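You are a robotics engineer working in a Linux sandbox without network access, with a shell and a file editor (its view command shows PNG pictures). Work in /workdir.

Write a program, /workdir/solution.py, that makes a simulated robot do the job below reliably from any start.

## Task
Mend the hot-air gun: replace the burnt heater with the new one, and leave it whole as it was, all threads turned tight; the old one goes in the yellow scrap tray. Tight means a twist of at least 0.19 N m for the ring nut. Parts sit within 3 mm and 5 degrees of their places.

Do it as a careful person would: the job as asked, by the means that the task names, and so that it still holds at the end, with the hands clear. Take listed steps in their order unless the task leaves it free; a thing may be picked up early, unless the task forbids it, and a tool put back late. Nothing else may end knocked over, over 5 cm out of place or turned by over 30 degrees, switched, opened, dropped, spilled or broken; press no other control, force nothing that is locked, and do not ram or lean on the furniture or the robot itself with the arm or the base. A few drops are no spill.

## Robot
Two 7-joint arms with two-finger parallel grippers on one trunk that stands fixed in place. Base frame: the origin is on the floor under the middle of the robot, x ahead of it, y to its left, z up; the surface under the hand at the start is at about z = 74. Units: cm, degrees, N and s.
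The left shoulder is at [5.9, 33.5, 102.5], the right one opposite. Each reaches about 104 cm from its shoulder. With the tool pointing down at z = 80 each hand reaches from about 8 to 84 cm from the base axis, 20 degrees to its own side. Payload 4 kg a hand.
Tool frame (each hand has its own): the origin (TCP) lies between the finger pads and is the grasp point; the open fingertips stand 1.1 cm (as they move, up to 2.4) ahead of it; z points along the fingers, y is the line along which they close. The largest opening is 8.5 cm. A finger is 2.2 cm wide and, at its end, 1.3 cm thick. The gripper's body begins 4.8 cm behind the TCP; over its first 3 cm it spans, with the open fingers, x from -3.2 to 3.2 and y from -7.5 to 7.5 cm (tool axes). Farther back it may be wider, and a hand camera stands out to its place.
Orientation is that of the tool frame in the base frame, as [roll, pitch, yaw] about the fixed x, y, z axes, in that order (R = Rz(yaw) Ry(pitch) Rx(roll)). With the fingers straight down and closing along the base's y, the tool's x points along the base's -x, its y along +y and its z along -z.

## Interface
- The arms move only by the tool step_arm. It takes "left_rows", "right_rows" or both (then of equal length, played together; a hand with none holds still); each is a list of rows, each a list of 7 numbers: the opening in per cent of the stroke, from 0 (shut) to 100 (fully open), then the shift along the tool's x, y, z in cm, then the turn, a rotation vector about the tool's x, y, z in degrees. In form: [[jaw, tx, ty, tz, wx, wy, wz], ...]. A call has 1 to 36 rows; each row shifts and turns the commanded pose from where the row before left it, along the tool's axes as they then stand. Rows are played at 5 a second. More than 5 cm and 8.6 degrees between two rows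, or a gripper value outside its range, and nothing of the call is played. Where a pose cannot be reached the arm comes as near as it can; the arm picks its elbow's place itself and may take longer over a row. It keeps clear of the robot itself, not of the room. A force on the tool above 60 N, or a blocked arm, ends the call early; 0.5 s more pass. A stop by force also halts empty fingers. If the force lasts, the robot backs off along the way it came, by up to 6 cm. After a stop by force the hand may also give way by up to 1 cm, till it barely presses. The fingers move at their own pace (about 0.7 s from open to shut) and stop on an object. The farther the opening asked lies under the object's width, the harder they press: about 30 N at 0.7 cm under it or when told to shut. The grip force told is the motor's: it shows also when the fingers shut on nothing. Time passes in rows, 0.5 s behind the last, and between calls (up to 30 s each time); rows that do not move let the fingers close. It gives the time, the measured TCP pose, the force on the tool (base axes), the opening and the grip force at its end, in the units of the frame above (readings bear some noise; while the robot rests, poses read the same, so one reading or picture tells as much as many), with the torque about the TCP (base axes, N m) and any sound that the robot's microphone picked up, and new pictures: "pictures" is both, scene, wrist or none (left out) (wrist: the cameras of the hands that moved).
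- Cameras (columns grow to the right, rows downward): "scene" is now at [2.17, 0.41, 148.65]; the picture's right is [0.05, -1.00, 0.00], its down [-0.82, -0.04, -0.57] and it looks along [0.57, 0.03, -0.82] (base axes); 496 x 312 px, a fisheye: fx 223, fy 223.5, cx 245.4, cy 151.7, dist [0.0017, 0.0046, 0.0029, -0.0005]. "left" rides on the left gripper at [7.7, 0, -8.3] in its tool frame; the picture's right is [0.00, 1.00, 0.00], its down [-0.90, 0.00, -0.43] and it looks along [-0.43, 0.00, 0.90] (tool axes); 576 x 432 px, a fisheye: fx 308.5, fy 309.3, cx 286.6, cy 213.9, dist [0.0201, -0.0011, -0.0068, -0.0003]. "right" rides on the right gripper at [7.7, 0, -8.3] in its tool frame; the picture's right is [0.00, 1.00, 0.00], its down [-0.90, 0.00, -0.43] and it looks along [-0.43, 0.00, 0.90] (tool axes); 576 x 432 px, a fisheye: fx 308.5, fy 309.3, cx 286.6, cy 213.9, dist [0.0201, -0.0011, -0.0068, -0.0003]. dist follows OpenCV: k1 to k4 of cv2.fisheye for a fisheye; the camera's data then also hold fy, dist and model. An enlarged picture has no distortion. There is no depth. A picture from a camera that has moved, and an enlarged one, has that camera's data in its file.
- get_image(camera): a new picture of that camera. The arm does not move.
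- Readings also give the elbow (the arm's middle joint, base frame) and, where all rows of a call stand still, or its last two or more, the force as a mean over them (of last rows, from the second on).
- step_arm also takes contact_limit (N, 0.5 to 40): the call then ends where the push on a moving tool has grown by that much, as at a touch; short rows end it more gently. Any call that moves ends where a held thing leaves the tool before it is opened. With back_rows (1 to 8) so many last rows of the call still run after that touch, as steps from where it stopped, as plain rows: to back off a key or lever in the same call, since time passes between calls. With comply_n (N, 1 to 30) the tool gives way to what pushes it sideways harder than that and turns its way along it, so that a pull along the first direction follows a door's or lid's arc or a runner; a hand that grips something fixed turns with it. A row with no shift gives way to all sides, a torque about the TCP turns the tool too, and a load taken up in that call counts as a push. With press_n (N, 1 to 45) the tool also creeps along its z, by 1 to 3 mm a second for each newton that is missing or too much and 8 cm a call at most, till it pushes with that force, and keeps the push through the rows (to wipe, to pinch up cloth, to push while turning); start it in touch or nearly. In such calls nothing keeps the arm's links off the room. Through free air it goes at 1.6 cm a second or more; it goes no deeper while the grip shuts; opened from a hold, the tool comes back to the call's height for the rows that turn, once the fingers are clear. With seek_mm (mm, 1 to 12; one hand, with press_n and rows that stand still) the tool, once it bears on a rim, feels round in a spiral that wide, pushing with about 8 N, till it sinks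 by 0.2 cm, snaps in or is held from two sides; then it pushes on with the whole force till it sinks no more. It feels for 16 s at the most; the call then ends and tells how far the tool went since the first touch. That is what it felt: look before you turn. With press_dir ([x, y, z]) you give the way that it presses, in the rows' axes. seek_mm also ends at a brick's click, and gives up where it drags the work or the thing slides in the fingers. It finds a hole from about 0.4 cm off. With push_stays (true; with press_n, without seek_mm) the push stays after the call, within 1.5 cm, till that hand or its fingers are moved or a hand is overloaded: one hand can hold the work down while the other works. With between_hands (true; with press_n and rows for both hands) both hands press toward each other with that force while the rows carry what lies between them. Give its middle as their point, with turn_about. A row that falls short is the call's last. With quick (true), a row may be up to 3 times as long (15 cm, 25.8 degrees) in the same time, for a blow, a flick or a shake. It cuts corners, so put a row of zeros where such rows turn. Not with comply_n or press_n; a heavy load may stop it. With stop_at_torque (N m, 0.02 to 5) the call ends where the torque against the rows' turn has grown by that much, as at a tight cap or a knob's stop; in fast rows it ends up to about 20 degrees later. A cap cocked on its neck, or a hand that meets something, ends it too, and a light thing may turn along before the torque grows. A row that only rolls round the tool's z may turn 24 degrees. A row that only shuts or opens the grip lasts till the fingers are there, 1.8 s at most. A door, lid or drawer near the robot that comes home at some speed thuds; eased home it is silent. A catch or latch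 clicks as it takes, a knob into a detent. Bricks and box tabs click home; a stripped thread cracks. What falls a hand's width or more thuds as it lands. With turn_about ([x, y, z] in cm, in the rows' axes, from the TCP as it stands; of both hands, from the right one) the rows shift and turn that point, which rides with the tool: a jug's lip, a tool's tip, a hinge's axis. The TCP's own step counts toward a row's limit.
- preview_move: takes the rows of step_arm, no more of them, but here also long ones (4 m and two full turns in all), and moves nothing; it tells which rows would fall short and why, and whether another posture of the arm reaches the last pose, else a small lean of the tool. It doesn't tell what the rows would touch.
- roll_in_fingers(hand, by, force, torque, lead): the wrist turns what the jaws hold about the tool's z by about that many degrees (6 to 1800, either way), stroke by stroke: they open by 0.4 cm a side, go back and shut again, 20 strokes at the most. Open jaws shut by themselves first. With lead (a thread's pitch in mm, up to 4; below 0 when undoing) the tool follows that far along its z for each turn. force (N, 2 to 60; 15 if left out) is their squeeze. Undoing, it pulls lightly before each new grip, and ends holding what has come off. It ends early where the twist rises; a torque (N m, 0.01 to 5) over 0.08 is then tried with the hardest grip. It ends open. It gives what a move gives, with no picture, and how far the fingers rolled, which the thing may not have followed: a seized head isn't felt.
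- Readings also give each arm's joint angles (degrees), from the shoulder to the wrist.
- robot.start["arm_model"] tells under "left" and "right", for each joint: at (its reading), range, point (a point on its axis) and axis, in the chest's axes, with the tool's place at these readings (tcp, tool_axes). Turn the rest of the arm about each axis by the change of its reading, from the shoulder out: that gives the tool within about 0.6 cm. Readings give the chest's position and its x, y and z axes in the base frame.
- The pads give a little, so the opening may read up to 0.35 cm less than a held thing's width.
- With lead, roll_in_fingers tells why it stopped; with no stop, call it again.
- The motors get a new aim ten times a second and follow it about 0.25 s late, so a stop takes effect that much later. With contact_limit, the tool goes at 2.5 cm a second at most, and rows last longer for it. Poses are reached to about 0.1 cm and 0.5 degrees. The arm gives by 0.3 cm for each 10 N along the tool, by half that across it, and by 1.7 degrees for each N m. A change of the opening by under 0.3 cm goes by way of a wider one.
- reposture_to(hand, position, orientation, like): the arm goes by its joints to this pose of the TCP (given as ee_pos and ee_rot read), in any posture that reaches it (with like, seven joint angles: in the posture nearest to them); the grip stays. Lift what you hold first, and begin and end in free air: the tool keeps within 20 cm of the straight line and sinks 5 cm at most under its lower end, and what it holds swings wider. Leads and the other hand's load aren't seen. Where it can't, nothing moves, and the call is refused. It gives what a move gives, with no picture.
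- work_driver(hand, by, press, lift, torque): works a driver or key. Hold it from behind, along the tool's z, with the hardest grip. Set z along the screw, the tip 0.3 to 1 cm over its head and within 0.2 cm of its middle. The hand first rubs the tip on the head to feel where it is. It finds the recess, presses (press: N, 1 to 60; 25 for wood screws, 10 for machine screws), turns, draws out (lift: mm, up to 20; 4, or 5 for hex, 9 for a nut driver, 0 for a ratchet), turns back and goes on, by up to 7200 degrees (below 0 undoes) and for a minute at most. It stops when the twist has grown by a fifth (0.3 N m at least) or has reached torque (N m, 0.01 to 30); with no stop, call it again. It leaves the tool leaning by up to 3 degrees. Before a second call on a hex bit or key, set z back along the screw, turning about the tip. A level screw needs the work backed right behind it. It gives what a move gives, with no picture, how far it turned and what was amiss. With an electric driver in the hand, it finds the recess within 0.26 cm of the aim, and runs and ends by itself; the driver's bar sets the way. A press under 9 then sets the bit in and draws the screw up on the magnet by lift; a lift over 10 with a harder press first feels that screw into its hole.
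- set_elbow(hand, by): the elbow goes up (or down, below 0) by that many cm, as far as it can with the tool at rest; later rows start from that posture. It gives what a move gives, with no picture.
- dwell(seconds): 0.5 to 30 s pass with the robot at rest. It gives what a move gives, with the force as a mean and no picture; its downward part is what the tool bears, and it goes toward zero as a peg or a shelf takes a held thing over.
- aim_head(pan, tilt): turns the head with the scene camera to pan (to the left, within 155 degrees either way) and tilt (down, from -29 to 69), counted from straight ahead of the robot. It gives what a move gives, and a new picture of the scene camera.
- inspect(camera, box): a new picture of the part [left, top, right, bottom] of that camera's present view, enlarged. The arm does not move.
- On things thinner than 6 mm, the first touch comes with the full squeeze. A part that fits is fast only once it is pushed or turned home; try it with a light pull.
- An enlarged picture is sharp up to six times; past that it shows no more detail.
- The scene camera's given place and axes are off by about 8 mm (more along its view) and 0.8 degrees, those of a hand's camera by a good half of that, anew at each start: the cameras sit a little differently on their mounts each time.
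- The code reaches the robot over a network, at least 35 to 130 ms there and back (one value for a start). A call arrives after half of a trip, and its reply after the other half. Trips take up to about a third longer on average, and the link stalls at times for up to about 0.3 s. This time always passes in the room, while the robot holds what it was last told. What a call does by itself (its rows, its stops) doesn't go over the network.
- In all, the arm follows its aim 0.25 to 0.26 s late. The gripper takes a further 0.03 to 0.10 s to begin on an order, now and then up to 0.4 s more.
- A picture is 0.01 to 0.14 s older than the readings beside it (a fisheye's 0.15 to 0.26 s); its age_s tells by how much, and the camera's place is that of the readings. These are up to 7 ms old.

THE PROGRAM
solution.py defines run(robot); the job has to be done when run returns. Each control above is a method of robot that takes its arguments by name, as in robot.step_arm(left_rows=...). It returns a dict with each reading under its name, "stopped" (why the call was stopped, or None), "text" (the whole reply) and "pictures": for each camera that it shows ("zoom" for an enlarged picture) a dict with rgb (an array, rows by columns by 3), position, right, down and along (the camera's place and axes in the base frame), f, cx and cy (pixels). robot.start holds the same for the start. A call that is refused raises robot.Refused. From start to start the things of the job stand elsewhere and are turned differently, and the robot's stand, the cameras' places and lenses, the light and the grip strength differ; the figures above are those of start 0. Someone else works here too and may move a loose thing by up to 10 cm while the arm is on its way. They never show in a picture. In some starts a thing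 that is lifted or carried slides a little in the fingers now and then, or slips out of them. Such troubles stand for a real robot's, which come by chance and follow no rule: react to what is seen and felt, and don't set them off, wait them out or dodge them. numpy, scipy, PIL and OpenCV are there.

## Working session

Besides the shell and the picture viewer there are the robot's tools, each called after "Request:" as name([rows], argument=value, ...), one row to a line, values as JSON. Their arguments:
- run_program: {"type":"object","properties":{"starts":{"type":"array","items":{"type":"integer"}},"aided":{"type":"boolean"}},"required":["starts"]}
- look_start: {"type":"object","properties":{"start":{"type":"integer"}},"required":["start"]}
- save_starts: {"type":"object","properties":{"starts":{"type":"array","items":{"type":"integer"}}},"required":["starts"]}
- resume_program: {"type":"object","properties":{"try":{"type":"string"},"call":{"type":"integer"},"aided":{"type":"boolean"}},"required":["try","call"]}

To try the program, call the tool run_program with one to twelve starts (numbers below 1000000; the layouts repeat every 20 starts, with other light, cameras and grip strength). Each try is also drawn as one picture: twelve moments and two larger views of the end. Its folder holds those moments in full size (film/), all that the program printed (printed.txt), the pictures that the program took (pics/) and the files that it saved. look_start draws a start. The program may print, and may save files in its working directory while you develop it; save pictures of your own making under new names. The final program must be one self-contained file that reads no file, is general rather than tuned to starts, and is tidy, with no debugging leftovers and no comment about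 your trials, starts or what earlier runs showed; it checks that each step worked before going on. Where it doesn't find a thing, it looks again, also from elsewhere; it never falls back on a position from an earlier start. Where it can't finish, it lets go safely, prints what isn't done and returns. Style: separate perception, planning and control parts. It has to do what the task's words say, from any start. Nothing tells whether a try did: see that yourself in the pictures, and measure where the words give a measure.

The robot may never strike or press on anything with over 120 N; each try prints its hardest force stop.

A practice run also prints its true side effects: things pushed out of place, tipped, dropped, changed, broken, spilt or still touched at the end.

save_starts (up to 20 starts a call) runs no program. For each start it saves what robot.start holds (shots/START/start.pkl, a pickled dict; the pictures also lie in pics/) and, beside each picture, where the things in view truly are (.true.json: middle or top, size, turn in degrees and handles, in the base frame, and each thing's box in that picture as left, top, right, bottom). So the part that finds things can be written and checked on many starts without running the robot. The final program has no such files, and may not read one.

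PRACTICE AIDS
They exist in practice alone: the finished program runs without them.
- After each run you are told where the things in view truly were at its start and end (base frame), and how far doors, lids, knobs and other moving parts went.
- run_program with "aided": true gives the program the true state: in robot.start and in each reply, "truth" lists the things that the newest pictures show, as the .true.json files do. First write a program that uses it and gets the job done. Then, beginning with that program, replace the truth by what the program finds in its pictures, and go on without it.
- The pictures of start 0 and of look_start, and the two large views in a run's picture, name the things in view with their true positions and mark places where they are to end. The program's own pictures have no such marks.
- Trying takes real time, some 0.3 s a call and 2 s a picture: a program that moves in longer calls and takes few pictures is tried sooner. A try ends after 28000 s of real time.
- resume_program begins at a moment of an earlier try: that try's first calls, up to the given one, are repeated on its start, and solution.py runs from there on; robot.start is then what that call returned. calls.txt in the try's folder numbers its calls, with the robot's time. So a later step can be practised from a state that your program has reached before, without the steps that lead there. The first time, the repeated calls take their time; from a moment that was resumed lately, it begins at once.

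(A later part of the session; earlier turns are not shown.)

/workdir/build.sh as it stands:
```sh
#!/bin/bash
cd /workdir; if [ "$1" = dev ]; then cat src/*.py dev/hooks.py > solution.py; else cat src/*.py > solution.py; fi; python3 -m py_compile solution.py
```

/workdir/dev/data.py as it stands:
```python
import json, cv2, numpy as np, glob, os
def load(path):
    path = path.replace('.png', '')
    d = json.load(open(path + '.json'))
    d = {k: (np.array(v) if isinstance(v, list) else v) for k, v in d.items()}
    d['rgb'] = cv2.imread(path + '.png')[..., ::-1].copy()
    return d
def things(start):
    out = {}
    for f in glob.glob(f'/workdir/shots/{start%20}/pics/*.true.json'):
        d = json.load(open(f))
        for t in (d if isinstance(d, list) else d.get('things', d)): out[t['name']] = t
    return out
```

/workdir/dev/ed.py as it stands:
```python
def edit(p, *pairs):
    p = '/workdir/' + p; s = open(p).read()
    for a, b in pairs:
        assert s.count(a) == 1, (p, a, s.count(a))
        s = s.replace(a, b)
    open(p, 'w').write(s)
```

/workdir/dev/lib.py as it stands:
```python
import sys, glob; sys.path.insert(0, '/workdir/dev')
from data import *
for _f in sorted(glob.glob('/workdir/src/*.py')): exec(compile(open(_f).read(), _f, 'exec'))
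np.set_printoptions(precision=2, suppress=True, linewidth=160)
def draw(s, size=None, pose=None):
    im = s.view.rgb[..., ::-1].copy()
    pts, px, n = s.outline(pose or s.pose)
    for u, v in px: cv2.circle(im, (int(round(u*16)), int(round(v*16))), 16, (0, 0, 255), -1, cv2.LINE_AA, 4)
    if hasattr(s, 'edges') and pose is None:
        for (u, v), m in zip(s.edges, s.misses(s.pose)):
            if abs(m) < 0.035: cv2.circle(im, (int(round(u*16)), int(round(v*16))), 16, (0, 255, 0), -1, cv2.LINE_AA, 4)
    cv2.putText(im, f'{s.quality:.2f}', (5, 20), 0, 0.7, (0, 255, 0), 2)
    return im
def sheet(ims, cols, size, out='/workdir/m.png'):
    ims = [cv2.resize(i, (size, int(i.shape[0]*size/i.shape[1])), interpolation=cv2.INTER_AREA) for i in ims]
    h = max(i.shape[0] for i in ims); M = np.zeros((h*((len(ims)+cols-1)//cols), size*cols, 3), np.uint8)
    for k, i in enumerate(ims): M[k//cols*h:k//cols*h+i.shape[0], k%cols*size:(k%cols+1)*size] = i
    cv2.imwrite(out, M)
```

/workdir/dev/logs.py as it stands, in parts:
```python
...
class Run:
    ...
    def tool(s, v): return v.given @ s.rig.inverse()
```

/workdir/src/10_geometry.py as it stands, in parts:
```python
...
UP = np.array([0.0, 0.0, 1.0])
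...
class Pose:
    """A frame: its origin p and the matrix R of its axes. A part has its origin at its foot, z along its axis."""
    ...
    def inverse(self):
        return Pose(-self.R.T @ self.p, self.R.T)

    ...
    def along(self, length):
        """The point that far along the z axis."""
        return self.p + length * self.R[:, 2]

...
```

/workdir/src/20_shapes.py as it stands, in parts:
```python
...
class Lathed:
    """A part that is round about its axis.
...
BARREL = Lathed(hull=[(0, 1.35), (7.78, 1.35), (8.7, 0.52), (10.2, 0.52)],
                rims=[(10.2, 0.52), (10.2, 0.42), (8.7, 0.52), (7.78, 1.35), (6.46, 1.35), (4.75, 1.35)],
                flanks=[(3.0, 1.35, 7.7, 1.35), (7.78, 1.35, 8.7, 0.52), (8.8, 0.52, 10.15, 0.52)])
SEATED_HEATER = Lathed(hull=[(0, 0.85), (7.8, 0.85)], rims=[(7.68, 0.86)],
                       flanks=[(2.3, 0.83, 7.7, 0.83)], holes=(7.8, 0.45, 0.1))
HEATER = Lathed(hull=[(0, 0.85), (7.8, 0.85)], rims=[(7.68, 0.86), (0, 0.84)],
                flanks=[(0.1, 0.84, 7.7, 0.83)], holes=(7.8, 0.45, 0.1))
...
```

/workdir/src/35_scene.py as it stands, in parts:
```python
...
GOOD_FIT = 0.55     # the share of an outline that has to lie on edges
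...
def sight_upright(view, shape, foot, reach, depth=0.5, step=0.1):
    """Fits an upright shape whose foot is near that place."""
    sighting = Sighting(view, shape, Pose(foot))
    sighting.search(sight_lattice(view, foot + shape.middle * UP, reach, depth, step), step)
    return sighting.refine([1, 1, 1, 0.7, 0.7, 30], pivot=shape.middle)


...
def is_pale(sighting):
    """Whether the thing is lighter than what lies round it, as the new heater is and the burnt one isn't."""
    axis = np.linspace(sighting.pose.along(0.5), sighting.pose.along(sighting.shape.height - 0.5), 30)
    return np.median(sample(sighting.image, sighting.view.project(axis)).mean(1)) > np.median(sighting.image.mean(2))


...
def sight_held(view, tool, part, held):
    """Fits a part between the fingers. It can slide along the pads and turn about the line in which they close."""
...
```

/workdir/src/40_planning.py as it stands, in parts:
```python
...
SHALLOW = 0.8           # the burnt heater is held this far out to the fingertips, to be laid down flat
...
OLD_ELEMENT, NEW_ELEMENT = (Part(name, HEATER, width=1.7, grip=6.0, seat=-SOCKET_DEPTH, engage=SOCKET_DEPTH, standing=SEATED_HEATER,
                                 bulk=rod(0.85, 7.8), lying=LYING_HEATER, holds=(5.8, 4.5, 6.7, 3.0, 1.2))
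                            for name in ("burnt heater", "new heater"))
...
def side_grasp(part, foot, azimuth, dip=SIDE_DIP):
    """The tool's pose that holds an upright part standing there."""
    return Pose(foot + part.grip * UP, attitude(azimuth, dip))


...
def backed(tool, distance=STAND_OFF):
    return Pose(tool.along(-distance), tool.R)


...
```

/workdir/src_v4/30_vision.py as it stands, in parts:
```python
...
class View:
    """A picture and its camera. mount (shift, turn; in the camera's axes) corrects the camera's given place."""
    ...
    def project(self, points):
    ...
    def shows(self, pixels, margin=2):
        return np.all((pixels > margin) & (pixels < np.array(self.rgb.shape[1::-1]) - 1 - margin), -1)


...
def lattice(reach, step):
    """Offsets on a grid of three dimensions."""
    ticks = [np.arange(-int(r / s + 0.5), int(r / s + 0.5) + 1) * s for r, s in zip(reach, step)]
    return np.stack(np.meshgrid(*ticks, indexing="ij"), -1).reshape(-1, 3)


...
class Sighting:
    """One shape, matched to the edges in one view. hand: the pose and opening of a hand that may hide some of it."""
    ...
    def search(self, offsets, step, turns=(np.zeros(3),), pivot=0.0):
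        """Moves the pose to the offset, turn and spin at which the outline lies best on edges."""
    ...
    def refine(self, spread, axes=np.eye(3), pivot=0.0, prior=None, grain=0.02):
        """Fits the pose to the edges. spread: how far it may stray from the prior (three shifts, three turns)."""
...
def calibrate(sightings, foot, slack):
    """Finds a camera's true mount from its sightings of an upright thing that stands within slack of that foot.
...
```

```bash
cd /workdir/dev; cat > t_old.py <<'E'
from lib import *
import sys
# replay the calibration of a plain run from its saved pictures, then the sightings of the burnt heater
def calib(d, G):
    zs = [f for f in sorted(glob.glob(d + '*zoom.png')) if int(f.split('/')[-1][:3]) < 24 and load(f)['position'][2] < 135][:5]
    neck, ss = G, []
    for f in zs:
        s = sight_upright(View(load(f)), BARREL, neck, 1.8, depth=2.4, step=0.12)
        if s.quality > GOOD_FIT: ss.append(s)
    return calibrate(ss, np.mean([s.pose.p for s in ss], 0), 10)
if __name__ == '__main__':
    d = '/workdir/runs/047_start132/pics/'
    G = np.array([48.3, 2.5, 88.6])
    mount, neck = calib(d, G); print(mount, neck)
    ims = []
    foot = neck - 1.8 * UP
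    for n in (172, 175, 178):
        v = View(load(d + f'{n}_zoom.png'), mount)
        s = sight_upright(v, SEATED_HEATER, foot, 1.5)
        print(n, s.quality, s.pose.p - (neck - 1.8 * UP), np.degrees(np.arccos(s.pose.R[2, 2])))
        ims.append(draw(s))
        h = View(load(d + f'{n+1}_zoom.png'))
        ims.append(h.rgb[..., ::-1].copy())
        foot = s.pose.p
    sheet(ims, 3, 500)
E
python3 t_old.py
```

```text
[-0.34  0.21  0.89 -0.48 -0.61 -0.45] [48.25  2.48 88.65]
172 0.626984126984127 [-0.06 -0.   -0.97] 0.0885353226204024
175 0.9923664122137404 [-0.06  0.01 -0.02] 0.20575708028800768
178 0.9923076923076923 [-0.1  -0.11  0.01] 0.20790314035641191
```

View /workdir/m.png

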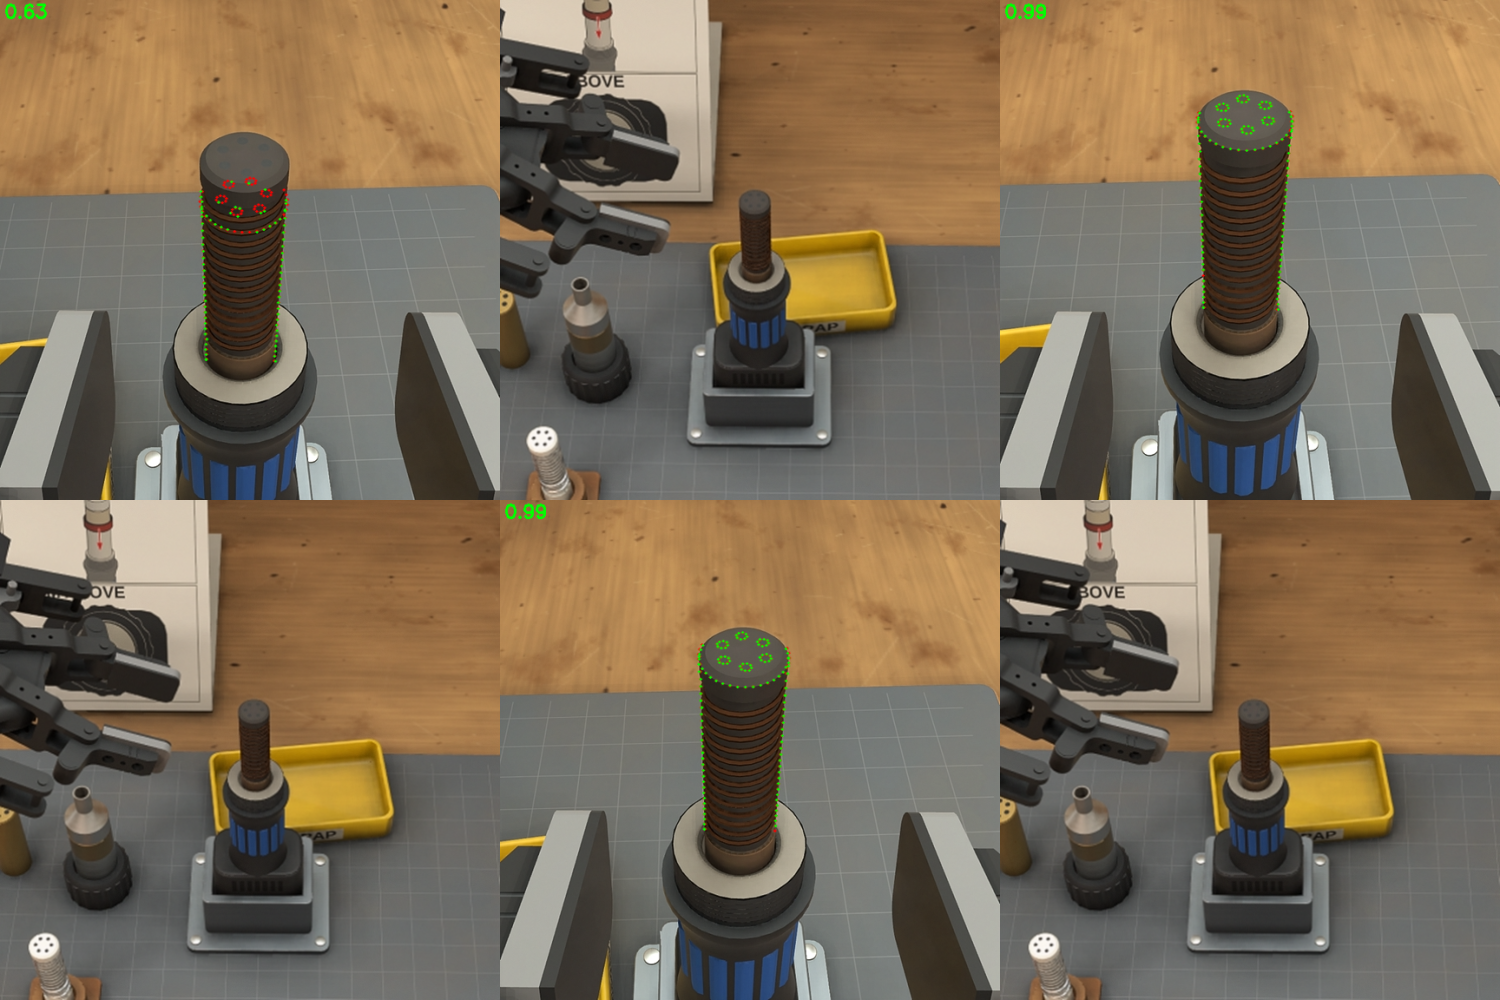

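```bash
cd /workdir/dev; nproc; cat data.py | head -40; sed -n 110,244p ../src/35_scene.py
```

```text
2
import json, cv2, numpy as np, glob, os
def load(path):
    path = path.replace('.png', '')
    d = json.load(open(path + '.json'))
    d = {k: (np.array(v) if isinstance(v, list) else v) for k, v in d.items()}
    d['rgb'] = cv2.imread(path + '.png')[..., ::-1].copy()
    return d
def things(start):
    out = {}
    for f in glob.glob(f'/workdir/shots/{start%20}/pics/*.true.json'):
        d = json.load(open(f))
        for t in (d if isinstance(d, list) else d.get('things', d)): out[t['name']] = t
    return out

def find_changes(view, earlier, centre, count=12):
    """Spots, level with centre, at which the bench looks other than in the earlier view; the plainest first."""
    now, then = (GroundMap(v, centre, reach=60) for v in (view, earlier))
    seen, near = now.seen & then.seen, np.ones((3, 3))
    colour = now.colour - np.median((now.colour - then.colour)[seen], 0)
    change = np.maximum(np.maximum(colour - cv2.dilate(then.colour, near), cv2.erode(then.colour, near) - colour), 0)
    change = cv2.GaussianBlur(np.minimum(np.linalg.norm(change, axis=2), 0.8) * seen, (0, 0), 1 / now.cell)
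    spots = []
    while len(spots) < count and change.max() > 0.08:
        spots.append(now.points[np.unravel_index(change.argmax(), change.shape)])
        change[np.linalg.norm(now.points - spots[-1], axis=2) < 4] = 0
    return spots


def is_new(sighting, view, earlier):
    """Whether the sighted thing is one that the view shows and the earlier view doesn't."""
    axis = np.linspace(sighting.pose.along(0.5), sighting.pose.along(sighting.shape.height - 0.5), 30)
    colours = []
    for v in (view, earlier):
        image = np.log(cv2.GaussianBlur(v.rgb.astype(np.float32), (0, 0), 1.5) + 12)
        colours.append(sample(image, v.project(axis)) - np.median(image, (0, 1)))
    return np.median(np.linalg.norm(colours[0] - colours[1], axis=1)) > 0.22


def find_mat(views, centre):
    """The corners of the mat round the gun's foot, or None."""
    groups = []
    for view in views:
        ground = GroundMap(view, centre)
        light, tint = ground.against_middle()
        pieces = ground.patches(ground.cleaned((tint < 0.1) & (np.abs(light) < 0.3), 0.5, 1.5), 60)
        groups.append([piece for piece in pieces if cv2.pointPolygonTest(piece, tuple(map(float, centre[:2])), True) > -8])
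    boxes = [cv2.minAreaRect(np.concatenate(pieces)) for pieces in groups + [sum(groups, [])] if pieces]
    misfits = [np.abs(np.sort(box[1]) - MAT_SIZE).max() for box in boxes]
    return cv2.boxPoints(boxes[np.argmin(misfits)]) if boxes and min(misfits) < 4 else None


def find_leaflet(view, centre):
    """The foot line of the white leaflet behind the gun, as a pose whose x axis points away from it; or None."""
    ground = GroundMap(view, centre)
    light, tint = ground.against_middle()
    white = (tint < 0.25) & (light > 0.3) & (ground.points[..., 0] > centre[0] + 8)
    pieces = ground.patches(ground.cleaned(ground.cleaned(white, 0.5, 0.6), 3.0, 2.0), 25)
    if not pieces:
        return None
    corners = cv2.approxPolyDP(cv2.convexHull(np.concatenate(pieces)), 1.0, True)[:, 0] @ np.eye(2, 3) + centre[2] * UP
    sides = np.roll(corners, -1, 0) - corners
    outward = unit(np.cross(sides, UP))
    outward *= np.sign(((corners - corners.mean(0)) * outward).sum(1))[:, None]
    facing = (outward[:, 0] < -0.75) & (((centre - corners) * outward).sum(1) > 10)
    best = np.argmax(np.linalg.norm(sides, axis=1) * facing)
    return Pose(corners[best], turn([0, 0, bearing(outward[best])])) if facing[best] else None


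def is_bare(view, spot):
    """Whether the table shows round that spot with nothing on it."""
    ground = GroundMap(view, spot, reach=3.5)
    darkest, lightest = np.percentile(ground.colour, [3, 97], axis=(0, 1))
    return bool(ground.seen.all() and (lightest - darkest).max() < 0.35)


def yellowness(rgb):
    """How yellow each pixel is, from 0 (wood, mat, metal) to 1 (the tray)."""
    red, green, blue = np.moveaxis(np.log(cv2.GaussianBlur(rgb.astype(np.float32), (0, 0), 0.7) + 12), -1, 0)
    return np.clip((green - blue - np.maximum(red - green, 0.15) - 0.3) / 0.35, 0, 1)


def find_tray(view, centre):
    """The tray's sighting, or None. centre lies on the mat."""
    yellow = yellowness(view.rgb)
    ground = GroundMap(view, centre + (TRAY.height - 0.5) * UP)
    mask = ground.cleaned(sample(yellow, view.project(ground.points)) > 0.5, 1.5, 1.0)
    best = None
    for patch in ground.patches(mask, 10)[:3]:
        guess = Pose([*cv2.minAreaRect(patch)[0], centre[2]])
        sighting = Sighting(view, TRAY, guess, image=np.dstack([yellow, yellow]))
        sighting.search(lattice((4.5, 4.5, 0), (0.3, 0.3, 1)), 0.45, turns=[UP * a for a in range(0, 180, 5)])
        sighting.refine([1, 1, 0.1, 0.5, 0.5, 30], grain=0.1)
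        if best is None or sighting.quality > best.quality:
            best = sighting
    return best if best and best.quality > 0.45 else None


def tray_is_filled(view, tray):
    """Whether something of a heater's size lies on the tray's yellow floor."""
    floor = lattice((*(TRAY.half - 1.0), 0), (0.25, 0.25, 1)) + (TRAY.floor + 0.8) * UP
    pixels = view.project(tray.outward(floor))
    covered = view.shows(pixels) & (sample(yellowness(view.rgb), pixels) < 0.3)
    return covered.sum() * 0.25 ** 2 > 4


def grip_height(held):
    """How far over its foot the fingers hold a part, given its pose in tool axes."""
    return held.inverse().p[2]


def sight_held(view, tool, part, held):
    """Fits a part between the fingers. It can slide along the pads and turn about the line in which they close."""
    best = None
    for slide, reach, swing in ((0, 0.4, 0), (0, 2.0, 36), (3.5, 2.0, 18)):
        pivot = grip_height(held) + slide
        if slide and pivot > part.shape.height - 1:
            break
        sighting = Sighting(view, part.shape, tool @ held @ Pose(-slide * UP), hand=(tool, part.width))
        offsets = lattice((reach, 0.1, reach), (0.1, 0.1, 0.1)) @ tool.R.T
        sighting.search(offsets, 0.1, turns=[a * tool.R[:, 1] for a in range(-swing, swing + 1, 6)], pivot=pivot)
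        sighting.refine([1, 0.1, 1, 0.5, 6, 0.5], axes=tool.R, pivot=pivot)
        if best is None or sighting.quality > best.quality:
            best = sighting
        if best.quality > 0.7:
            break
    return best


def hood_is_down(view, neck):
    """Whether the golden hood shows just over the neck's grey top, and not the dark heater."""
    facing = bearing(view.eye.p - neck)
    wall = [neck + towards(facing + a) + h * UP for a in (-20, 0, 20) for h in (0.4, 0.7, 1.0)]
    top = [neck + 1.35 * towards(facing + a) for a in range(-60, 61, 15)]
    colours = sample(np.log(view.rgb.astype(np.float32) + 12), view.project(np.array([wall, top])))
    warmth = np.median(colours[..., 1] - colours[..., 2], axis=1)
    return warmth[0] - warmth[1] > 0.4


def find_ribs(view, expected):
    """The point, level with the expected one, at which the handle's blue ribs show in an enlarged picture; or None."""
    scale = view.scale(expected)
    colour = np.log(cv2.GaussianBlur(view.rgb.astype(np.float32), (0, 0), 0.17 * scale) + 12)
    blueness = colour[..., 2] - colour[..., 0]
    blue = blueness > np.percentile(blueness, 92) + 0.4
    _, _, stats, middles = cv2.connectedComponentsWithStats(blue.astype(np.uint8))
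    areas = stats[:, cv2.CC_STAT_AREA] / scale ** 2
    points = view.cast(middles[(areas > 2) & (areas < 10)], expected[2])
    return min(points, key=lambda point: np.linalg.norm(point - expected), default=None)
```

```bash
cd /workdir/dev; cat > t_rim.py <<'E'
from lib import *
from t_old import calib
import sys, pickle
def cases():
    out = []
    for d in sorted(glob.glob('/workdir/runs/038_start*/pics/') + glob.glob('/workdir/runs/047_start*/pics/')):
        st = int(d.split('start')[1].split('/')[0])
        G = np.array([*things(st % 20)['ring nut']['centre'][:2], 88.6])
        try: mount, neck = calib(d, G)
        except Exception as e: print(st, 'no calib'); continue
        for f in sorted(glob.glob(d + '*zoom.png')):
            n = int(f.split('/')[-1][:3])
            if n < 130: continue
            j = json.load(open(f[:-4] + '.json'))
            if j['position'][2] > 125: continue
            v = View({**j, 'rgb': np.zeros((2, 2, 3))}, mount)
            if not 16 < np.linalg.norm(v.eye.p - neck - 3 * UP) < 22: continue
            v = View(load(f), mount)
            if not v.shows(v.project(neck + 6 * UP), 30) or not v.shows(v.project(neck), 30): continue
            s = sight_upright(v, SEATED_HEATER, neck - 1.8 * UP, 0.2)
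            if s.quality > 0.75 and np.linalg.norm(s.pose.p - neck + 1.8 * UP) < 0.4:
                out.append((st, f, mount, s.pose.p, bool(is_pale(s)), s.quality))
    return out
if __name__ == '__main__':
    c = cases(); pickle.dump(c, open('/tmp/rim.pkl', 'wb'))
    print(len(c), sum(x[4] for x in c))
E
time python3 t_rim.py
```

```text
50 24
real	2m22.299s
user	2m24.950s
sys	0m12.235s
```

```bash
cd /workdir/dev; cat > t_rim2.py <<'E'
from lib import *
import pickle
c = pickle.load(open('/tmp/rim.pkl', 'rb'))
shapes = {'old': SEATED_HEATER,
          'rounded': Lathed(hull=[(0, 0.85), (7.68, 0.85), (7.8, 0.72)], rims=[(7.68, 0.86)], flanks=[(2.3, 0.83, 7.7, 0.83)], holes=(7.8, 0.45, 0.1))}
rng = np.random.default_rng(0)
res = {k: [] for k in shapes}
for st, f, mount, p, pale, q in c:
    v = View(load(f), mount)
    for _ in range(4):
        guess = p + rng.normal(0, 0.15, 3)
        for k, shape in shapes.items():
            s = sight_upright(v, shape, guess, 1.5)
            res[k].append((st, pale, s.quality, *(s.pose.p - p), s.expected))
for k, r in res.items():
    r = np.array(r)
    for pale in (0, 1):
        a = r[r[:, 1] == pale]; err = np.linalg.norm(a[:, 3:6], axis=1)
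        ok = err < 0.3
        print(k, 'pale' if pale else 'dark', len(a), 'bad', (~ok).sum(), a[~ok][:, [0, 2, 5]].tolist(), 'q', np.percentile(a[ok, 2], [0, 10, 50]), 'bias', a[ok, 3:6].mean(0), a[ok, 3:6].std(0), 'n', a[:, 6].mean())
E
time python3 t_rim2.py
```

```text
old dark 104 bad 2 [[132.0, 0.6031746031746031, -0.9943922692282001], [132.0, 0.6846153846153846, -1.0003137826551551]] q [0.98 0.98 0.99] bias [-0.  0.  0.] [0.   0.01 0.  ] n 127.77884615384616
old pale 96 bad 0 [] q [0.91 0.92 0.94] bias [-0. -0. -0.] [0.   0.02 0.01] n 127.875
rounded dark 104 bad 0 [] q [0.98 0.99 0.99] bias [ 0.    0.   -0.03] [0.   0.01 0.01] n 142.3846153846154
rounded pale 96 bad 0 [] q [0.9  0.92 0.94] bias [ 0.   -0.01 -0.02] [0.   0.02 0.01] n 142.0
real	1m52.663s
user	1m39.990s
sys	0m12.575s
```

```bash
cd /workdir/dev; cat > t_rim3.py <<'E'
from lib import *
import pickle, copy
c = pickle.load(open('/tmp/rim.pkl', 'rb'))
mounts = {f.rsplit('/', 1)[0]: m for _, f, m, *_ in c}
ROUND = Lathed(hull=[(0, 0.85), (7.68, 0.85), (7.8, 0.72)], rims=[(7.68, 0.86), (0, 0.84)], flanks=[(0.1, 0.84, 7.7, 0.83)], holes=(7.8, 0.45, 0.1))
part2 = copy.copy(OLD_ELEMENT); part2.shape = ROUND
rig = Pose([7.7, 0, -8.3], Rotation.from_matrix(np.array([[0, 1, 0], [-0.9, 0, -0.43], [-0.43, 0, 0.9]]).T).as_matrix())
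rows = []
for d, mount in list(mounts.items())[:20]:
    j0 = json.load(open(d + '/000_left.json'))
    for f in sorted(glob.glob(d + '/*zoom.png')):
        n = int(f.split('/')[-1][:3])
        if not 145 < n < 215: continue
        j = json.load(open(f[:-4] + '.json'))
        if j['position'][2] > 125: continue
        v = View(load(f), mount); tool = v.given @ rig.inverse()
        for shallow in (SHALLOW, 0):
            held = backed(side_grasp(OLD_ELEMENT, np.zeros(3), 88), shallow).inverse()
            pose = tool @ held
            if not v.shows(v.project(pose.along(7.8)), 20) or not v.shows(v.project(pose.p), 5): continue
            s = Sighting(v, HEATER, pose, hand=(tool, 1.7)); s.search(lattice((0.4, 0.1, 0.4), (0.1, .1, .1)) @ tool.R.T, 0.1); s.refine([1, .1, 1, .5, 6, .5], axes=tool.R, pivot=6)
            if s.quality < 0.6: continue
            a = sight_held(v, tool, OLD_ELEMENT, held); b = sight_held(v, tool, part2, held)
            rows.append((shallow, a.quality, b.quality, *((b.pose.along(4) - a.pose.along(4)) @ a.pose.R), np.degrees(np.arccos(min(1, a.pose.R[:, 2] @ b.pose.R[:, 2])))))
            break
r = np.array(rows); print(len(r)); print(np.percentile(r, [0, 10, 50, 90, 100], axis=0))
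E
time python3 t_rim3.py
```

```text
83
[[ 0.    0.62  0.62 -0.05 -0.08 -0.21  0.  ]
 [ 0.8   0.83  0.84 -0.02 -0.03 -0.08  0.  ]
 [ 0.8   0.88  0.89 -0.   -0.   -0.    0.01]
 [ 0.8   0.93  0.93  0.    0.    0.    0.17]
 [ 0.8   0.97  0.97  0.    0.    0.    0.51]]
real	1m51.806s
user	1m40.198s
sys	0m10.104s
```

```bash
cd /workdir; python3 - <<'E'
import sys; sys.path.insert(0,'dev')
from ed import edit
edit('src/20_shapes.py', ("SEATED_HEATER = Lathed(hull=[(0, 0.85), (7.8, 0.85)], rims", "SEATED_HEATER = Lathed(hull=[(0, 0.85), (7.68, 0.85), (7.8, 0.72)], rims"))
E
./build.sh; cp solution.py keep/plain_048.py; diff keep/plain_047.py solution.py
```

```text
195c195
< SEATED_HEATER = Lathed(hull=[(0, 0.85), (7.8, 0.85)], rims=[(7.68, 0.86)],
---
> SEATED_HEATER = Lathed(hull=[(0, 0.85), (7.68, 0.85), (7.8, 0.72)], rims=[(7.68, 0.86)],
```

Request:
run_program(starts=[135,136,137,138,139,140,141,142,143,146,152,158])

```text
start 135: the simulator could not run this start; take another

start 136: the simulator could not run this start; take another

start 137: the simulator could not run this start; take another

start 138: the simulator could not run this start; take another

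start 139: the simulator could not run this start; take another

start 140: the simulator could not run this start; take another

start 141: the simulator could not run this start; take another

start 142: the simulator could not run this start; take another

start 143: the simulator could not run this start; take another

start 146: the simulator could not run this start; take another

start 152: the simulator could not run this start; take another

start 158: the simulator could not run this start; take another
```

```bash
cd /workdir; df -h . /tmp; free -m; du -sh runs; ls runs | tail -5; ps aux --sort=-%mem | head -5 | cut -c1-160; python3 -c "import solution; print('imports', callable(solution.run))"
```

```text
Filesystem      Size  Used Avail Use% Mounted on
/dev/vda        252G  5.3G   76G   7% /
/dev/vda        252G  5.3G   76G   7% /
               total        used        free      shared  buff/cache   available
Mem:            3987         364        3347          13         512        3622
Swap:              0           0           0
3.9G	runs
048_start142
048_start143
048_start146
048_start152
048_start158
USER       PID %CPU %MEM    VSZ   RSS TTY      STAT START   TIME COMMAND
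root         1  0.7  0.3  69724 14692 ?        S<Ll Dec21   3:53 /process_api --firecracker-init --addr 0.0.0.0:2024 --max-ws-buffer-size 32768 --block-local-co
agent      796  0.0  0.1   5976  4980 ?        Ss   Dec21   0:00 bash /dev/fd/3
agent     7821  0.0  0.1   7112  4232 ?        R    00:51   0:00 ps aux --sort=-%mem
imports True
```

```bash
cd /workdir; ls -la runs/048_start135 runs/048_start158; cat runs/048_start135/*.txt 2>/dev/null | head
```

```text
runs/048_start135:
total 124
drwxr-xr-x   4 agent agent  4096 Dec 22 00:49 .
drwxr-xr-x 213 agent agent 12288 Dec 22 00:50 ..
drwxr-xr-x   2 agent agent  4096 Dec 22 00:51 .link
drwxr-xr-x   2 agent agent  4096 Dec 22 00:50 pics
-rw-r--r--   1 agent agent     0 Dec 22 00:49 printed.txt
-rw-r--r--   1 agent agent 98468 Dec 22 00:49 solution.py

runs/048_start158:
total 124
drwxr-xr-x   4 agent agent  4096 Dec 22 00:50 .
drwxr-xr-x 213 agent agent 12288 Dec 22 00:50 ..
drwxr-xr-x   2 agent agent  4096 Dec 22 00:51 .link
drwxr-xr-x   2 agent agent  4096 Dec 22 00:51 pics
-rw-r--r--   1 agent agent     0 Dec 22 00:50 printed.txt
-rw-r--r--   1 agent agent 98468 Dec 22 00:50 solution.py
```

Request:
run_program(starts=[144])

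```text
start 144: the program ran to its end; ended at 548 s after 257 calls; force stops 0; side effects: none; picture: runs/049_start144/film.png
truly, at the start (base frame, cm): new heater middle [55.3, 9.5, 79.2], turned -90.0 degrees; steel barrel middle [63.3, -2.5, 92.4], turned -90.0 degrees; air nozzle middle [63.3, -2.5, 97.0], turned -90.0 degrees; ring nut middle [63.3, -2.5, 89.0], turned -90.0 degrees; scrap yellow top [54.7, -15.3, 75.3], turned -90.0 degrees
truly, at the end (base frame, cm): mica hood middle [63.4, -2.5, 91.7], turned -87.0 degrees; steel barrel middle [63.3, -2.5, 92.4], turned -88.0 degrees; heat shield ring middle [63.4, -2.6, 89.3], turned -92.0 degrees; air nozzle middle [63.3, -2.5, 97.0], turned -88.0 degrees; ring nut middle [63.4, -2.5, 89.0], turned 29.0 degrees; burnt heater middle [55.2, -15.1, 76.1], turned -180.0 degrees; scrap yellow top [54.8, -15.3, 75.3], turned -90.0 degrees; hot-air gun handle middle [63.4, -2.5, 82.0], turned -92.0 degrees; hot-air gun board middle [62.4, -2.5, 76.5], turned -90.0 degrees; hot-air gun leaflet middle [91.3, 19.1, 87.3], turned -89.0 degrees
The gun is mended.
```

Request:
run_program(starts=[155,156,157,159,160,161,162,163,166,172,178,169])

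```text
start 155: the program ran to its end; ended at 528 s after 261 calls; force stops 0; side effects: none; picture: runs/050_start155/film.png
truly, at the start (base frame, cm): new heater middle [40.3, 14.5, 79.2], turned -90.0 degrees; steel barrel middle [48.3, 2.5, 92.4], turned -90.0 degrees; air nozzle middle [48.3, 2.5, 97.0], turned -90.0 degrees; ring nut middle [48.3, 2.5, 89.0], turned -90.0 degrees; scrap yellow top [39.7, -10.3, 75.3], turned -90.0 degrees; yellow scrap tray middle [39.7, -10.3, 76.1], turned -90.0 degrees; hot-air gun handle middle [48.3, 2.5, 82.0], turned -90.0 degrees; hot-air gun board middle [47.3, 2.5, 76.5], turned -90.0 degrees
truly, at the end (base frame, cm): new heater middle [48.3, 2.5, 90.7], turned -94.0 degrees; steel barrel middle [48.3, 2.5, 92.4], turned -92.0 degrees; heat shield ring middle [48.3, 2.5, 89.3], turned -101.0 degrees; air nozzle middle [48.3, 2.5, 97.0], turned -92.0 degrees; ring nut middle [48.3, 2.5, 89.0], turned 29.0 degrees; burnt heater middle [39.6, -10.5, 76.2], turned 1.0 degrees; scrap yellow top [39.7, -10.3, 75.3], turned -90.0 degrees; hot-air gun handle middle [48.3, 2.5, 82.0], turned -92.0 degrees; hot-air gun board middle [47.3, 2.5, 76.5], turned -90.0 degrees; hot-air gun leaflet middle [78.1, 28.8, 87.3], turned -97.0 degrees
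The gun is mended.

start 156: the program ran to its end; ended at 515 s after 256 calls; force stops 0; side effects: none; picture: runs/050_start156/film.png
truly, at the start (base frame, cm): new heater middle [45.3, 4.5, 79.2], turned -90.0 degrees; steel barrel middle [53.3, -7.5, 92.4], turned -90.0 degrees; air nozzle middle [53.3, -7.5, 97.0], turned -90.0 degrees; ring nut middle [53.3, -7.5, 89.0], turned -90.0 degrees; scrap yellow top [42.2, -8.8, 75.3], turned 113.0 degrees; hot-air gun handle middle [53.3, -7.5, 82.0], turned -90.0 degrees; yellow scrap tray middle [42.2, -8.8, 76.1], turned 113.0 degrees; hot-air gun board middle [52.3, -7.5, 76.5], turned -90.0 degrees
truly, at the end (base frame, cm): new heater middle [53.4, -7.5, 90.7], turned -93.0 degrees; mica hood middle [53.4, -7.5, 91.7], turned -86.0 degrees; steel barrel middle [53.4, -7.5, 92.4], turned -89.0 degrees; heat shield ring middle [53.4, -7.5, 89.3], turned -89.0 degrees; air nozzle middle [53.4, -7.5, 97.0], turned -89.0 degrees; ring nut middle [53.3, -7.5, 89.0], turned 31.0 degrees; burnt heater middle [42.1, -9.0, 76.2], turned 24.0 degrees; scrap yellow top [42.2, -8.8, 75.3], turned 113.0 degrees; hot-air gun handle middle [53.3, -7.5, 82.0], turned -92.0 degrees; hot-air gun board middle [52.3, -7.5, 76.5], turned -90.0 degrees; yellow scrap tray middle [42.2, -8.8, 76.1], turned 113.0 degrees; hot-air gun leaflet middle [85.5, 5.4, 87.3], turned -87.0 degrees
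The gun is mended.

start 157: the program ran to its end; ended at 542 s after 256 calls; force stops 0; side effects: none; picture: runs/050_start157/film.png
truly, at the start (base frame, cm): new heater middle [50.3, 14.5, 79.2], turned -90.0 degrees; steel barrel middle [58.3, 2.5, 92.4], turned -90.0 degrees; air nozzle middle [58.3, 2.5, 97.0], turned -90.0 degrees; ring nut middle [58.3, 2.5, 89.0], turned -90.0 degrees; scrap yellow top [45.8, 6.8, 75.3], turned -14.0 degrees; yellow scrap tray middle [45.8, 6.8, 76.1], turned -14.0 degrees; hot-air gun handle middle [58.3, 2.5, 82.0], turned -90.0 degrees
truly, at the end (base frame, cm): new heater middle [58.3, 2.5, 90.7], turned -93.0 degrees; mica hood middle [58.4, 2.5, 91.7], turned -91.0 degrees; steel barrel middle [58.3, 2.5, 92.4], turned -92.0 degrees; heat shield ring middle [58.4, 2.4, 89.3], turned -99.0 degrees; air nozzle middle [58.3, 2.5, 97.0], turned -92.0 degrees; ring nut middle [58.3, 2.5, 89.0], turned 24.0 degrees; burnt heater middle [45.8, 7.1, 76.1], turned -103.0 degrees; scrap yellow top [45.8, 6.8, 75.3], turned -14.0 degrees; hot-air gun handle middle [58.3, 2.5, 82.0], turned -92.0 degrees; yellow scrap tray middle [45.8, 6.8, 76.1], turned -14.0 degrees; hot-air gun board middle [57.3, 2.5, 76.5], turned -90.0 degrees; hot-air gun leaflet middle [87.9, 29.0, 87.3], turned -77.0 degrees
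The gun is mended.

start 159: the program ran to its end; ended at 552 s after 257 calls; force stops 0; side effects: none; picture: runs/050_start159/film.png
truly, at the start (base frame, cm): new heater middle [50.3, 14.5, 79.2], turned -90.0 degrees; steel barrel middle [58.3, 2.5, 92.4], turned -90.0 degrees; air nozzle middle [58.3, 2.5, 97.0], turned -90.0 degrees; ring nut middle [58.3, 2.5, 89.0], turned -90.0 degrees; scrap yellow top [61.9, 12.4, 75.3], turned -8.0 degrees; hot-air gun handle middle [58.3, 2.5, 82.0], turned -90.0 degrees
truly, at the end (base frame, cm): new heater middle [58.4, 2.5, 90.7], turned -91.0 degrees; mica hood middle [58.4, 2.5, 91.7], turned -85.0 degrees; steel barrel middle [58.3, 2.5, 92.4], turned -89.0 degrees; heat shield ring middle [58.4, 2.5, 89.3], turned -81.0 degrees; air nozzle middle [58.3, 2.5, 97.0], turned -89.0 degrees; ring nut middle [58.3, 2.5, 89.0], turned 21.0 degrees; burnt heater middle [62.1, 12.0, 76.1], turned 82.0 degrees; scrap yellow top [61.9, 12.4, 75.3], turned -8.0 degrees; hot-air gun handle middle [58.3, 2.5, 82.0], turned -92.0 degrees; yellow scrap tray middle [61.9, 12.4, 76.1], turned -8.0 degrees; hot-air gun board middle [57.3, 2.5, 76.5], turned -90.0 degrees; hot-air gun leaflet middle [89.8, 22.3, 87.3], turned -94.0 degrees
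The gun is mended.

start 160: the program ran to its end; ended at 490 s after 253 calls; force stops 0; side effects: none; picture: runs/050_start160/film.png
truly, at the start (base frame, cm): new heater middle [45.3, 9.5, 79.2], turned -90.0 degrees; steel barrel middle [53.3, -2.5, 92.4], turned -90.0 degrees; air nozzle middle [53.3, -2.5, 97.0], turned -90.0 degrees; ring nut middle [53.3, -2.5, 89.0], turned -90.0 degrees; scrap yellow top [40.4, -0.2, 75.3], turned -38.0 degrees; hot-air gun handle middle [53.3, -2.5, 82.0], turned -90.0 degrees; yellow scrap tray middle [40.4, -0.2, 76.1], turned -38.0 degrees; hot-air gun board middle [52.3, -2.5, 76.5], turned -90.0 degrees
truly, at the end (base frame, cm): new heater middle [53.3, -2.5, 90.7], turned -91.0 degrees; mica hood middle [53.4, -2.5, 91.7], turned -90.0 degrees; steel barrel middle [53.4, -2.5, 92.4], turned -89.0 degrees; heat shield ring middle [53.4, -2.5, 89.3], turned -94.0 degrees; air nozzle middle [53.4, -2.5, 97.0], turned -89.0 degrees; ring nut middle [53.3, -2.5, 89.0], turned 29.0 degrees; burnt heater middle [40.4, -0.4, 76.2], turned 53.0 degrees; scrap yellow top [40.4, -0.2, 75.3], turned -38.0 degrees; hot-air gun handle middle [53.3, -2.5, 82.0], turned -92.0 degrees; yellow scrap tray middle [40.4, -0.2, 76.1], turned -38.0 degrees; hot-air gun board middle [52.3, -2.5, 76.5], turned -90.0 degrees; hot-air gun leaflet middle [82.0, 16.3, 87.3], turned -83.0 degrees
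The gun is mended.

start 161: the program ran to its end; ended at 545 s after 287 calls; force stops 0; side effects: none; picture: runs/050_start161/film.png
truly, at the start (base frame, cm): new heater middle [40.3, 9.5, 79.2], turned -90.0 degrees; steel barrel middle [48.3, -2.5, 92.4], turned -90.0 degrees; air nozzle middle [48.3, -2.5, 97.0], turned -90.0 degrees; ring nut middle [48.3, -2.5, 89.0], turned -90.0 degrees; scrap yellow top [39.7, -15.3, 75.3], turned -90.0 degrees; hot-air gun handle middle [48.3, -2.5, 82.0], turned -90.0 degrees; yellow scrap tray middle [39.7, -15.3, 76.1], turned -90.0 degrees; hot-air gun board middle [47.3, -2.5, 76.5], turned -90.0 degrees
truly, at the end (base frame, cm): steel barrel middle [48.3, -2.5, 92.4], turned -85.0 degrees; heat shield ring middle [48.4, -2.6, 89.3], turned -87.0 degrees; air nozzle middle [48.3, -2.5, 97.0], turned -85.0 degrees; ring nut middle [48.3, -2.5, 89.0], turned 3.0 degrees; burnt heater middle [39.3, -15.3, 76.1], turned 1.0 degrees; scrap yellow top [39.7, -15.3, 75.3], turned -90.0 degrees; hot-air gun handle middle [48.3, -2.5, 82.0], turned -92.0 degrees; hot-air gun board middle [47.3, -2.5, 76.5], turned -90.0 degrees; hot-air gun leaflet middle [76.5, 12.2, 87.3], turned -83.0 degrees
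The gun is mended.

start 162: the program ran to its end; ended at 536 s after 257 calls; force stops 0; side effects: none; picture: runs/050_start162/film.png
truly, at the start (base frame, cm): new heater middle [45.3, 4.5, 79.2], turned -90.0 degrees; steel barrel middle [53.3, -7.5, 92.4], turned -90.0 degrees; air nozzle middle [53.3, -7.5, 97.0], turned -90.0 degrees; ring nut middle [53.3, -7.5, 89.0], turned -90.0 degrees; scrap yellow top [42.3, -5.9, 75.3], turned -176.0 degrees; hot-air gun handle middle [53.3, -7.5, 82.0], turned -90.0 degrees; yellow scrap tray middle [42.3, -5.9, 76.1], turned -176.0 degrees; hot-air gun board middle [52.3, -7.5, 76.5], turned -90.0 degrees
truly, at the end (base frame, cm): new heater middle [53.2, -7.5, 90.7], turned -92.0 degrees; mica hood middle [53.3, -7.5, 91.7], turned -92.0 degrees; steel barrel middle [53.3, -7.5, 92.4], turned -93.0 degrees; heat shield ring middle [53.3, -7.5, 89.3], turned -103.0 degrees; air nozzle middle [53.3, -7.5, 97.0], turned -93.0 degrees; ring nut middle [53.3, -7.5, 89.0], turned 28.0 degrees; burnt heater middle [42.2, -6.1, 76.2], turned -86.0 degrees; scrap yellow top [42.3, -5.9, 75.3], turned -176.0 degrees; hot-air gun handle middle [53.3, -7.5, 82.0], turned -92.0 degrees; yellow scrap tray middle [42.3, -5.9, 76.1], turned -176.0 degrees; hot-air gun board middle [52.3, -7.5, 76.5], turned -90.0 degrees; hot-air gun leaflet middle [82.5, 8.5, 87.3], turned -86.0 degrees
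The gun is mended.

start 163: the program ran to its end; ended at 514 s after 257 calls; force stops 0; side effects: none; picture: runs/050_start163/film.png
truly, at the start (base frame, cm): new heater middle [45.3, 14.5, 79.2], turned -90.0 degrees; steel barrel middle [53.3, 2.5, 92.4], turned -90.0 degrees; air nozzle middle [53.3, 2.5, 97.0], turned -90.0 degrees; ring nut middle [53.3, 2.5, 89.0], turned -90.0 degrees; scrap yellow top [44.7, -10.3, 75.3], turned -90.0 degrees
truly, at the end (base frame, cm): new heater middle [53.3, 2.5, 90.7], turned -91.0 degrees; mica hood middle [53.3, 2.4, 91.7], turned -89.0 degrees; steel barrel middle [53.3, 2.5, 92.4], turned -92.0 degrees; heat shield ring middle [53.3, 2.4, 89.3], turned -95.0 degrees; air nozzle middle [53.3, 2.5, 97.0], turned -92.0 degrees; ring nut middle [53.3, 2.5, 89.0], turned 28.0 degrees; burnt heater middle [44.8, -10.3, 76.2], turned 2.0 degrees; scrap yellow top [44.7, -10.3, 75.3], turned -90.0 degrees; hot-air gun handle middle [53.3, 2.5, 82.0], turned -92.0 degrees; hot-air gun board middle [52.3, 2.5, 76.5], turned -90.0 degrees; hot-air gun leaflet middle [82.3, 29.3, 87.3], turned -80.0 degrees
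The gun is mended.

start 166: the program ran to its end; ended at 606 s after 324 calls; force stops 0; side effects: none; picture: runs/050_start166/film.png
truly, at the start (base frame, cm): new heater middle [50.3, 14.5, 79.2], turned -90.0 degrees; steel barrel middle [58.3, 2.5, 92.4], turned -90.0 degrees; air nozzle middle [58.3, 2.5, 97.0], turned -90.0 degrees; ring nut middle [58.3, 2.5, 89.0], turned -90.0 degrees; scrap yellow top [43.6, 6.9, 75.3], turned 22.0 degrees; yellow scrap tray middle [43.6, 6.9, 76.1], turned 22.0 degrees; hot-air gun handle middle [58.3, 2.5, 82.0], turned -90.0 degrees; hot-air gun board middle [57.3, 2.5, 76.5], turned -90.0 degrees
truly, at the end (base frame, cm): new heater middle [58.3, 2.5, 90.7], turned -87.0 degrees; mica hood middle [58.3, 2.5, 91.7], turned -78.0 degrees; steel barrel middle [58.3, 2.5, 92.4], turned -90.0 degrees; heat shield ring middle [58.4, 2.4, 89.3], turned -87.0 degrees; air nozzle middle [58.3, 2.5, 97.0], turned -90.0 degrees; ring nut middle [58.3, 2.5, 89.0], turned 26.0 degrees; burnt heater middle [43.5, 6.8, 76.2], turned -68.0 degrees; scrap yellow top [43.6, 6.9, 75.3], turned 22.0 degrees; hot-air gun handle middle [58.3, 2.5, 82.0], turned -92.0 degrees; yellow scrap tray middle [43.6, 6.9, 76.1], turned 22.0 degrees; hot-air gun board middle [57.3, 2.5, 76.5], turned -90.0 degrees
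The gun is mended.

start 172: the program ran to its end; ended at 569 s after 281 calls; force stops 0; side effects: none; picture: runs/050_start172/film.png
truly, at the start (base frame, cm): new heater middle [40.3, 14.5, 79.2], turned -90.0 degrees; steel barrel middle [48.3, 2.5, 92.4], turned -90.0 degrees; air nozzle middle [48.3, 2.5, 97.0], turned -90.0 degrees; ring nut middle [48.3, 2.5, 89.0], turned -90.0 degrees; scrap yellow top [56.4, -0.1, 75.3], turned -83.0 degrees; hot-air gun handle middle [48.3, 2.5, 82.0], turned -90.0 degrees; yellow scrap tray middle [56.4, -0.1, 76.1], turned -83.0 degrees; hot-air gun board middle [47.3, 2.5, 76.5], turned -90.0 degrees
truly, at the end (base frame, cm): mica hood middle [48.4, 2.5, 91.7], turned -87.0 degrees; steel barrel middle [48.4, 2.5, 92.4], turned -90.0 degrees; heat shield ring middle [48.4, 2.5, 89.3], turned -111.0 degrees; air nozzle middle [48.4, 2.5, 97.0], turned -90.0 degrees; ring nut middle [48.3, 2.5, 89.0], turned 2.0 degrees; burnt heater middle [56.1, -0.8, 76.1], turned 6.0 degrees; scrap yellow top [56.4, -0.1, 75.3], turned -83.0 degrees; hot-air gun handle middle [48.3, 2.5, 82.0], turned -92.0 degrees; hot-air gun board middle [47.3, 2.5, 76.5], turned -90.0 degrees; hot-air gun leaflet middle [74.6, 27.5, 87.3], turned -89.0 degrees; yellow scrap tray middle [56.4, -0.1, 76.1], turned -83.0 degrees
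The gun is mended.

start 178: the program ran to its end; ended at 571 s after 286 calls; force stops 0; side effects: none; picture: runs/050_start178/film.png
truly, at the start (base frame, cm): new heater middle [40.3, 9.5, 79.2], turned -90.0 degrees; steel barrel middle [48.3, -2.5, 92.4], turned -90.0 degrees; air nozzle middle [48.3, -2.5, 97.0], turned -90.0 degrees; ring nut middle [48.3, -2.5, 89.0], turned -90.0 degrees; scrap yellow top [49.7, 9.1, 75.3], turned -178.0 degrees; hot-air gun handle middle [48.3, -2.5, 82.0], turned -90.0 degrees; hot-air gun board middle [47.3, -2.5, 76.5], turned -90.0 degrees; yellow scrap tray middle [49.7, 9.1, 76.1], turned -178.0 degrees
truly, at the end (base frame, cm): new heater middle [48.3, -2.5, 90.7], turned -94.0 degrees; mica hood middle [48.3, -2.5, 91.7], turned -80.0 degrees; steel barrel middle [48.4, -2.5, 92.4], turned -86.0 degrees; heat shield ring middle [48.4, -2.5, 89.3], turned -86.0 degrees; air nozzle middle [48.4, -2.5, 97.0], turned -86.0 degrees; ring nut middle [48.3, -2.5, 89.0], turned 29.0 degrees; burnt heater middle [50.1, 9.1, 76.2], turned 91.0 degrees; scrap yellow top [49.7, 9.1, 75.3], turned -178.0 degrees; hot-air gun handle middle [48.3, -2.5, 82.0], turned -92.0 degrees; yellow scrap tray middle [49.7, 9.1, 76.1], turned -178.0 degrees; hot-air gun board middle [47.3, -2.5, 76.5], turned -90.0 degrees; hot-air gun leaflet middle [75.7, 18.1, 87.3], turned -97.0 degrees
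The gun is mended.

start 169: the program ran to its end; ended at 544 s after 270 calls; force stops 0; side effects: none; picture: runs/050_start169/film.png
truly, at the start (base frame, cm): new heater middle [45.3, 9.5, 79.2], turned -90.0 degrees; steel barrel middle [53.3, -2.5, 92.4], turned -90.0 degrees; air nozzle middle [53.3, -2.5, 97.0], turned -90.0 degrees; ring nut middle [53.3, -2.5, 89.0], turned -90.0 degrees; scrap yellow top [62.8, 0.5, 75.3], turned -84.0 degrees; hot-air gun handle middle [53.3, -2.5, 82.0], turned -90.0 degrees
truly, at the end (base frame, cm): new heater middle [53.3, -2.5, 90.7], turned -92.0 degrees; mica hood middle [53.3, -2.5, 91.7], turned -89.0 degrees; steel barrel middle [53.3, -2.5, 92.4], turned -91.0 degrees; heat shield ring middle [53.3, -2.5, 89.3], turned -101.0 degrees; air nozzle middle [53.3, -2.5, 97.0], turned -91.0 degrees; ring nut middle [53.3, -2.5, 89.0], turned 25.0 degrees; burnt heater middle [62.4, 0.6, 76.2], turned 11.0 degrees; scrap yellow top [62.8, 0.5, 75.3], turned -84.0 degrees; hot-air gun handle middle [53.3, -2.5, 82.0], turned -91.0 degrees; yellow scrap tray middle [62.8, 0.5, 76.1], turned -84.0 degrees; hot-air gun board middle [52.3, -2.5, 76.5], turned -90.0 degrees; hot-air gun leaflet middle [83.6, 21.7, 87.3], turned -96.0 degrees
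The gun is mended.
```

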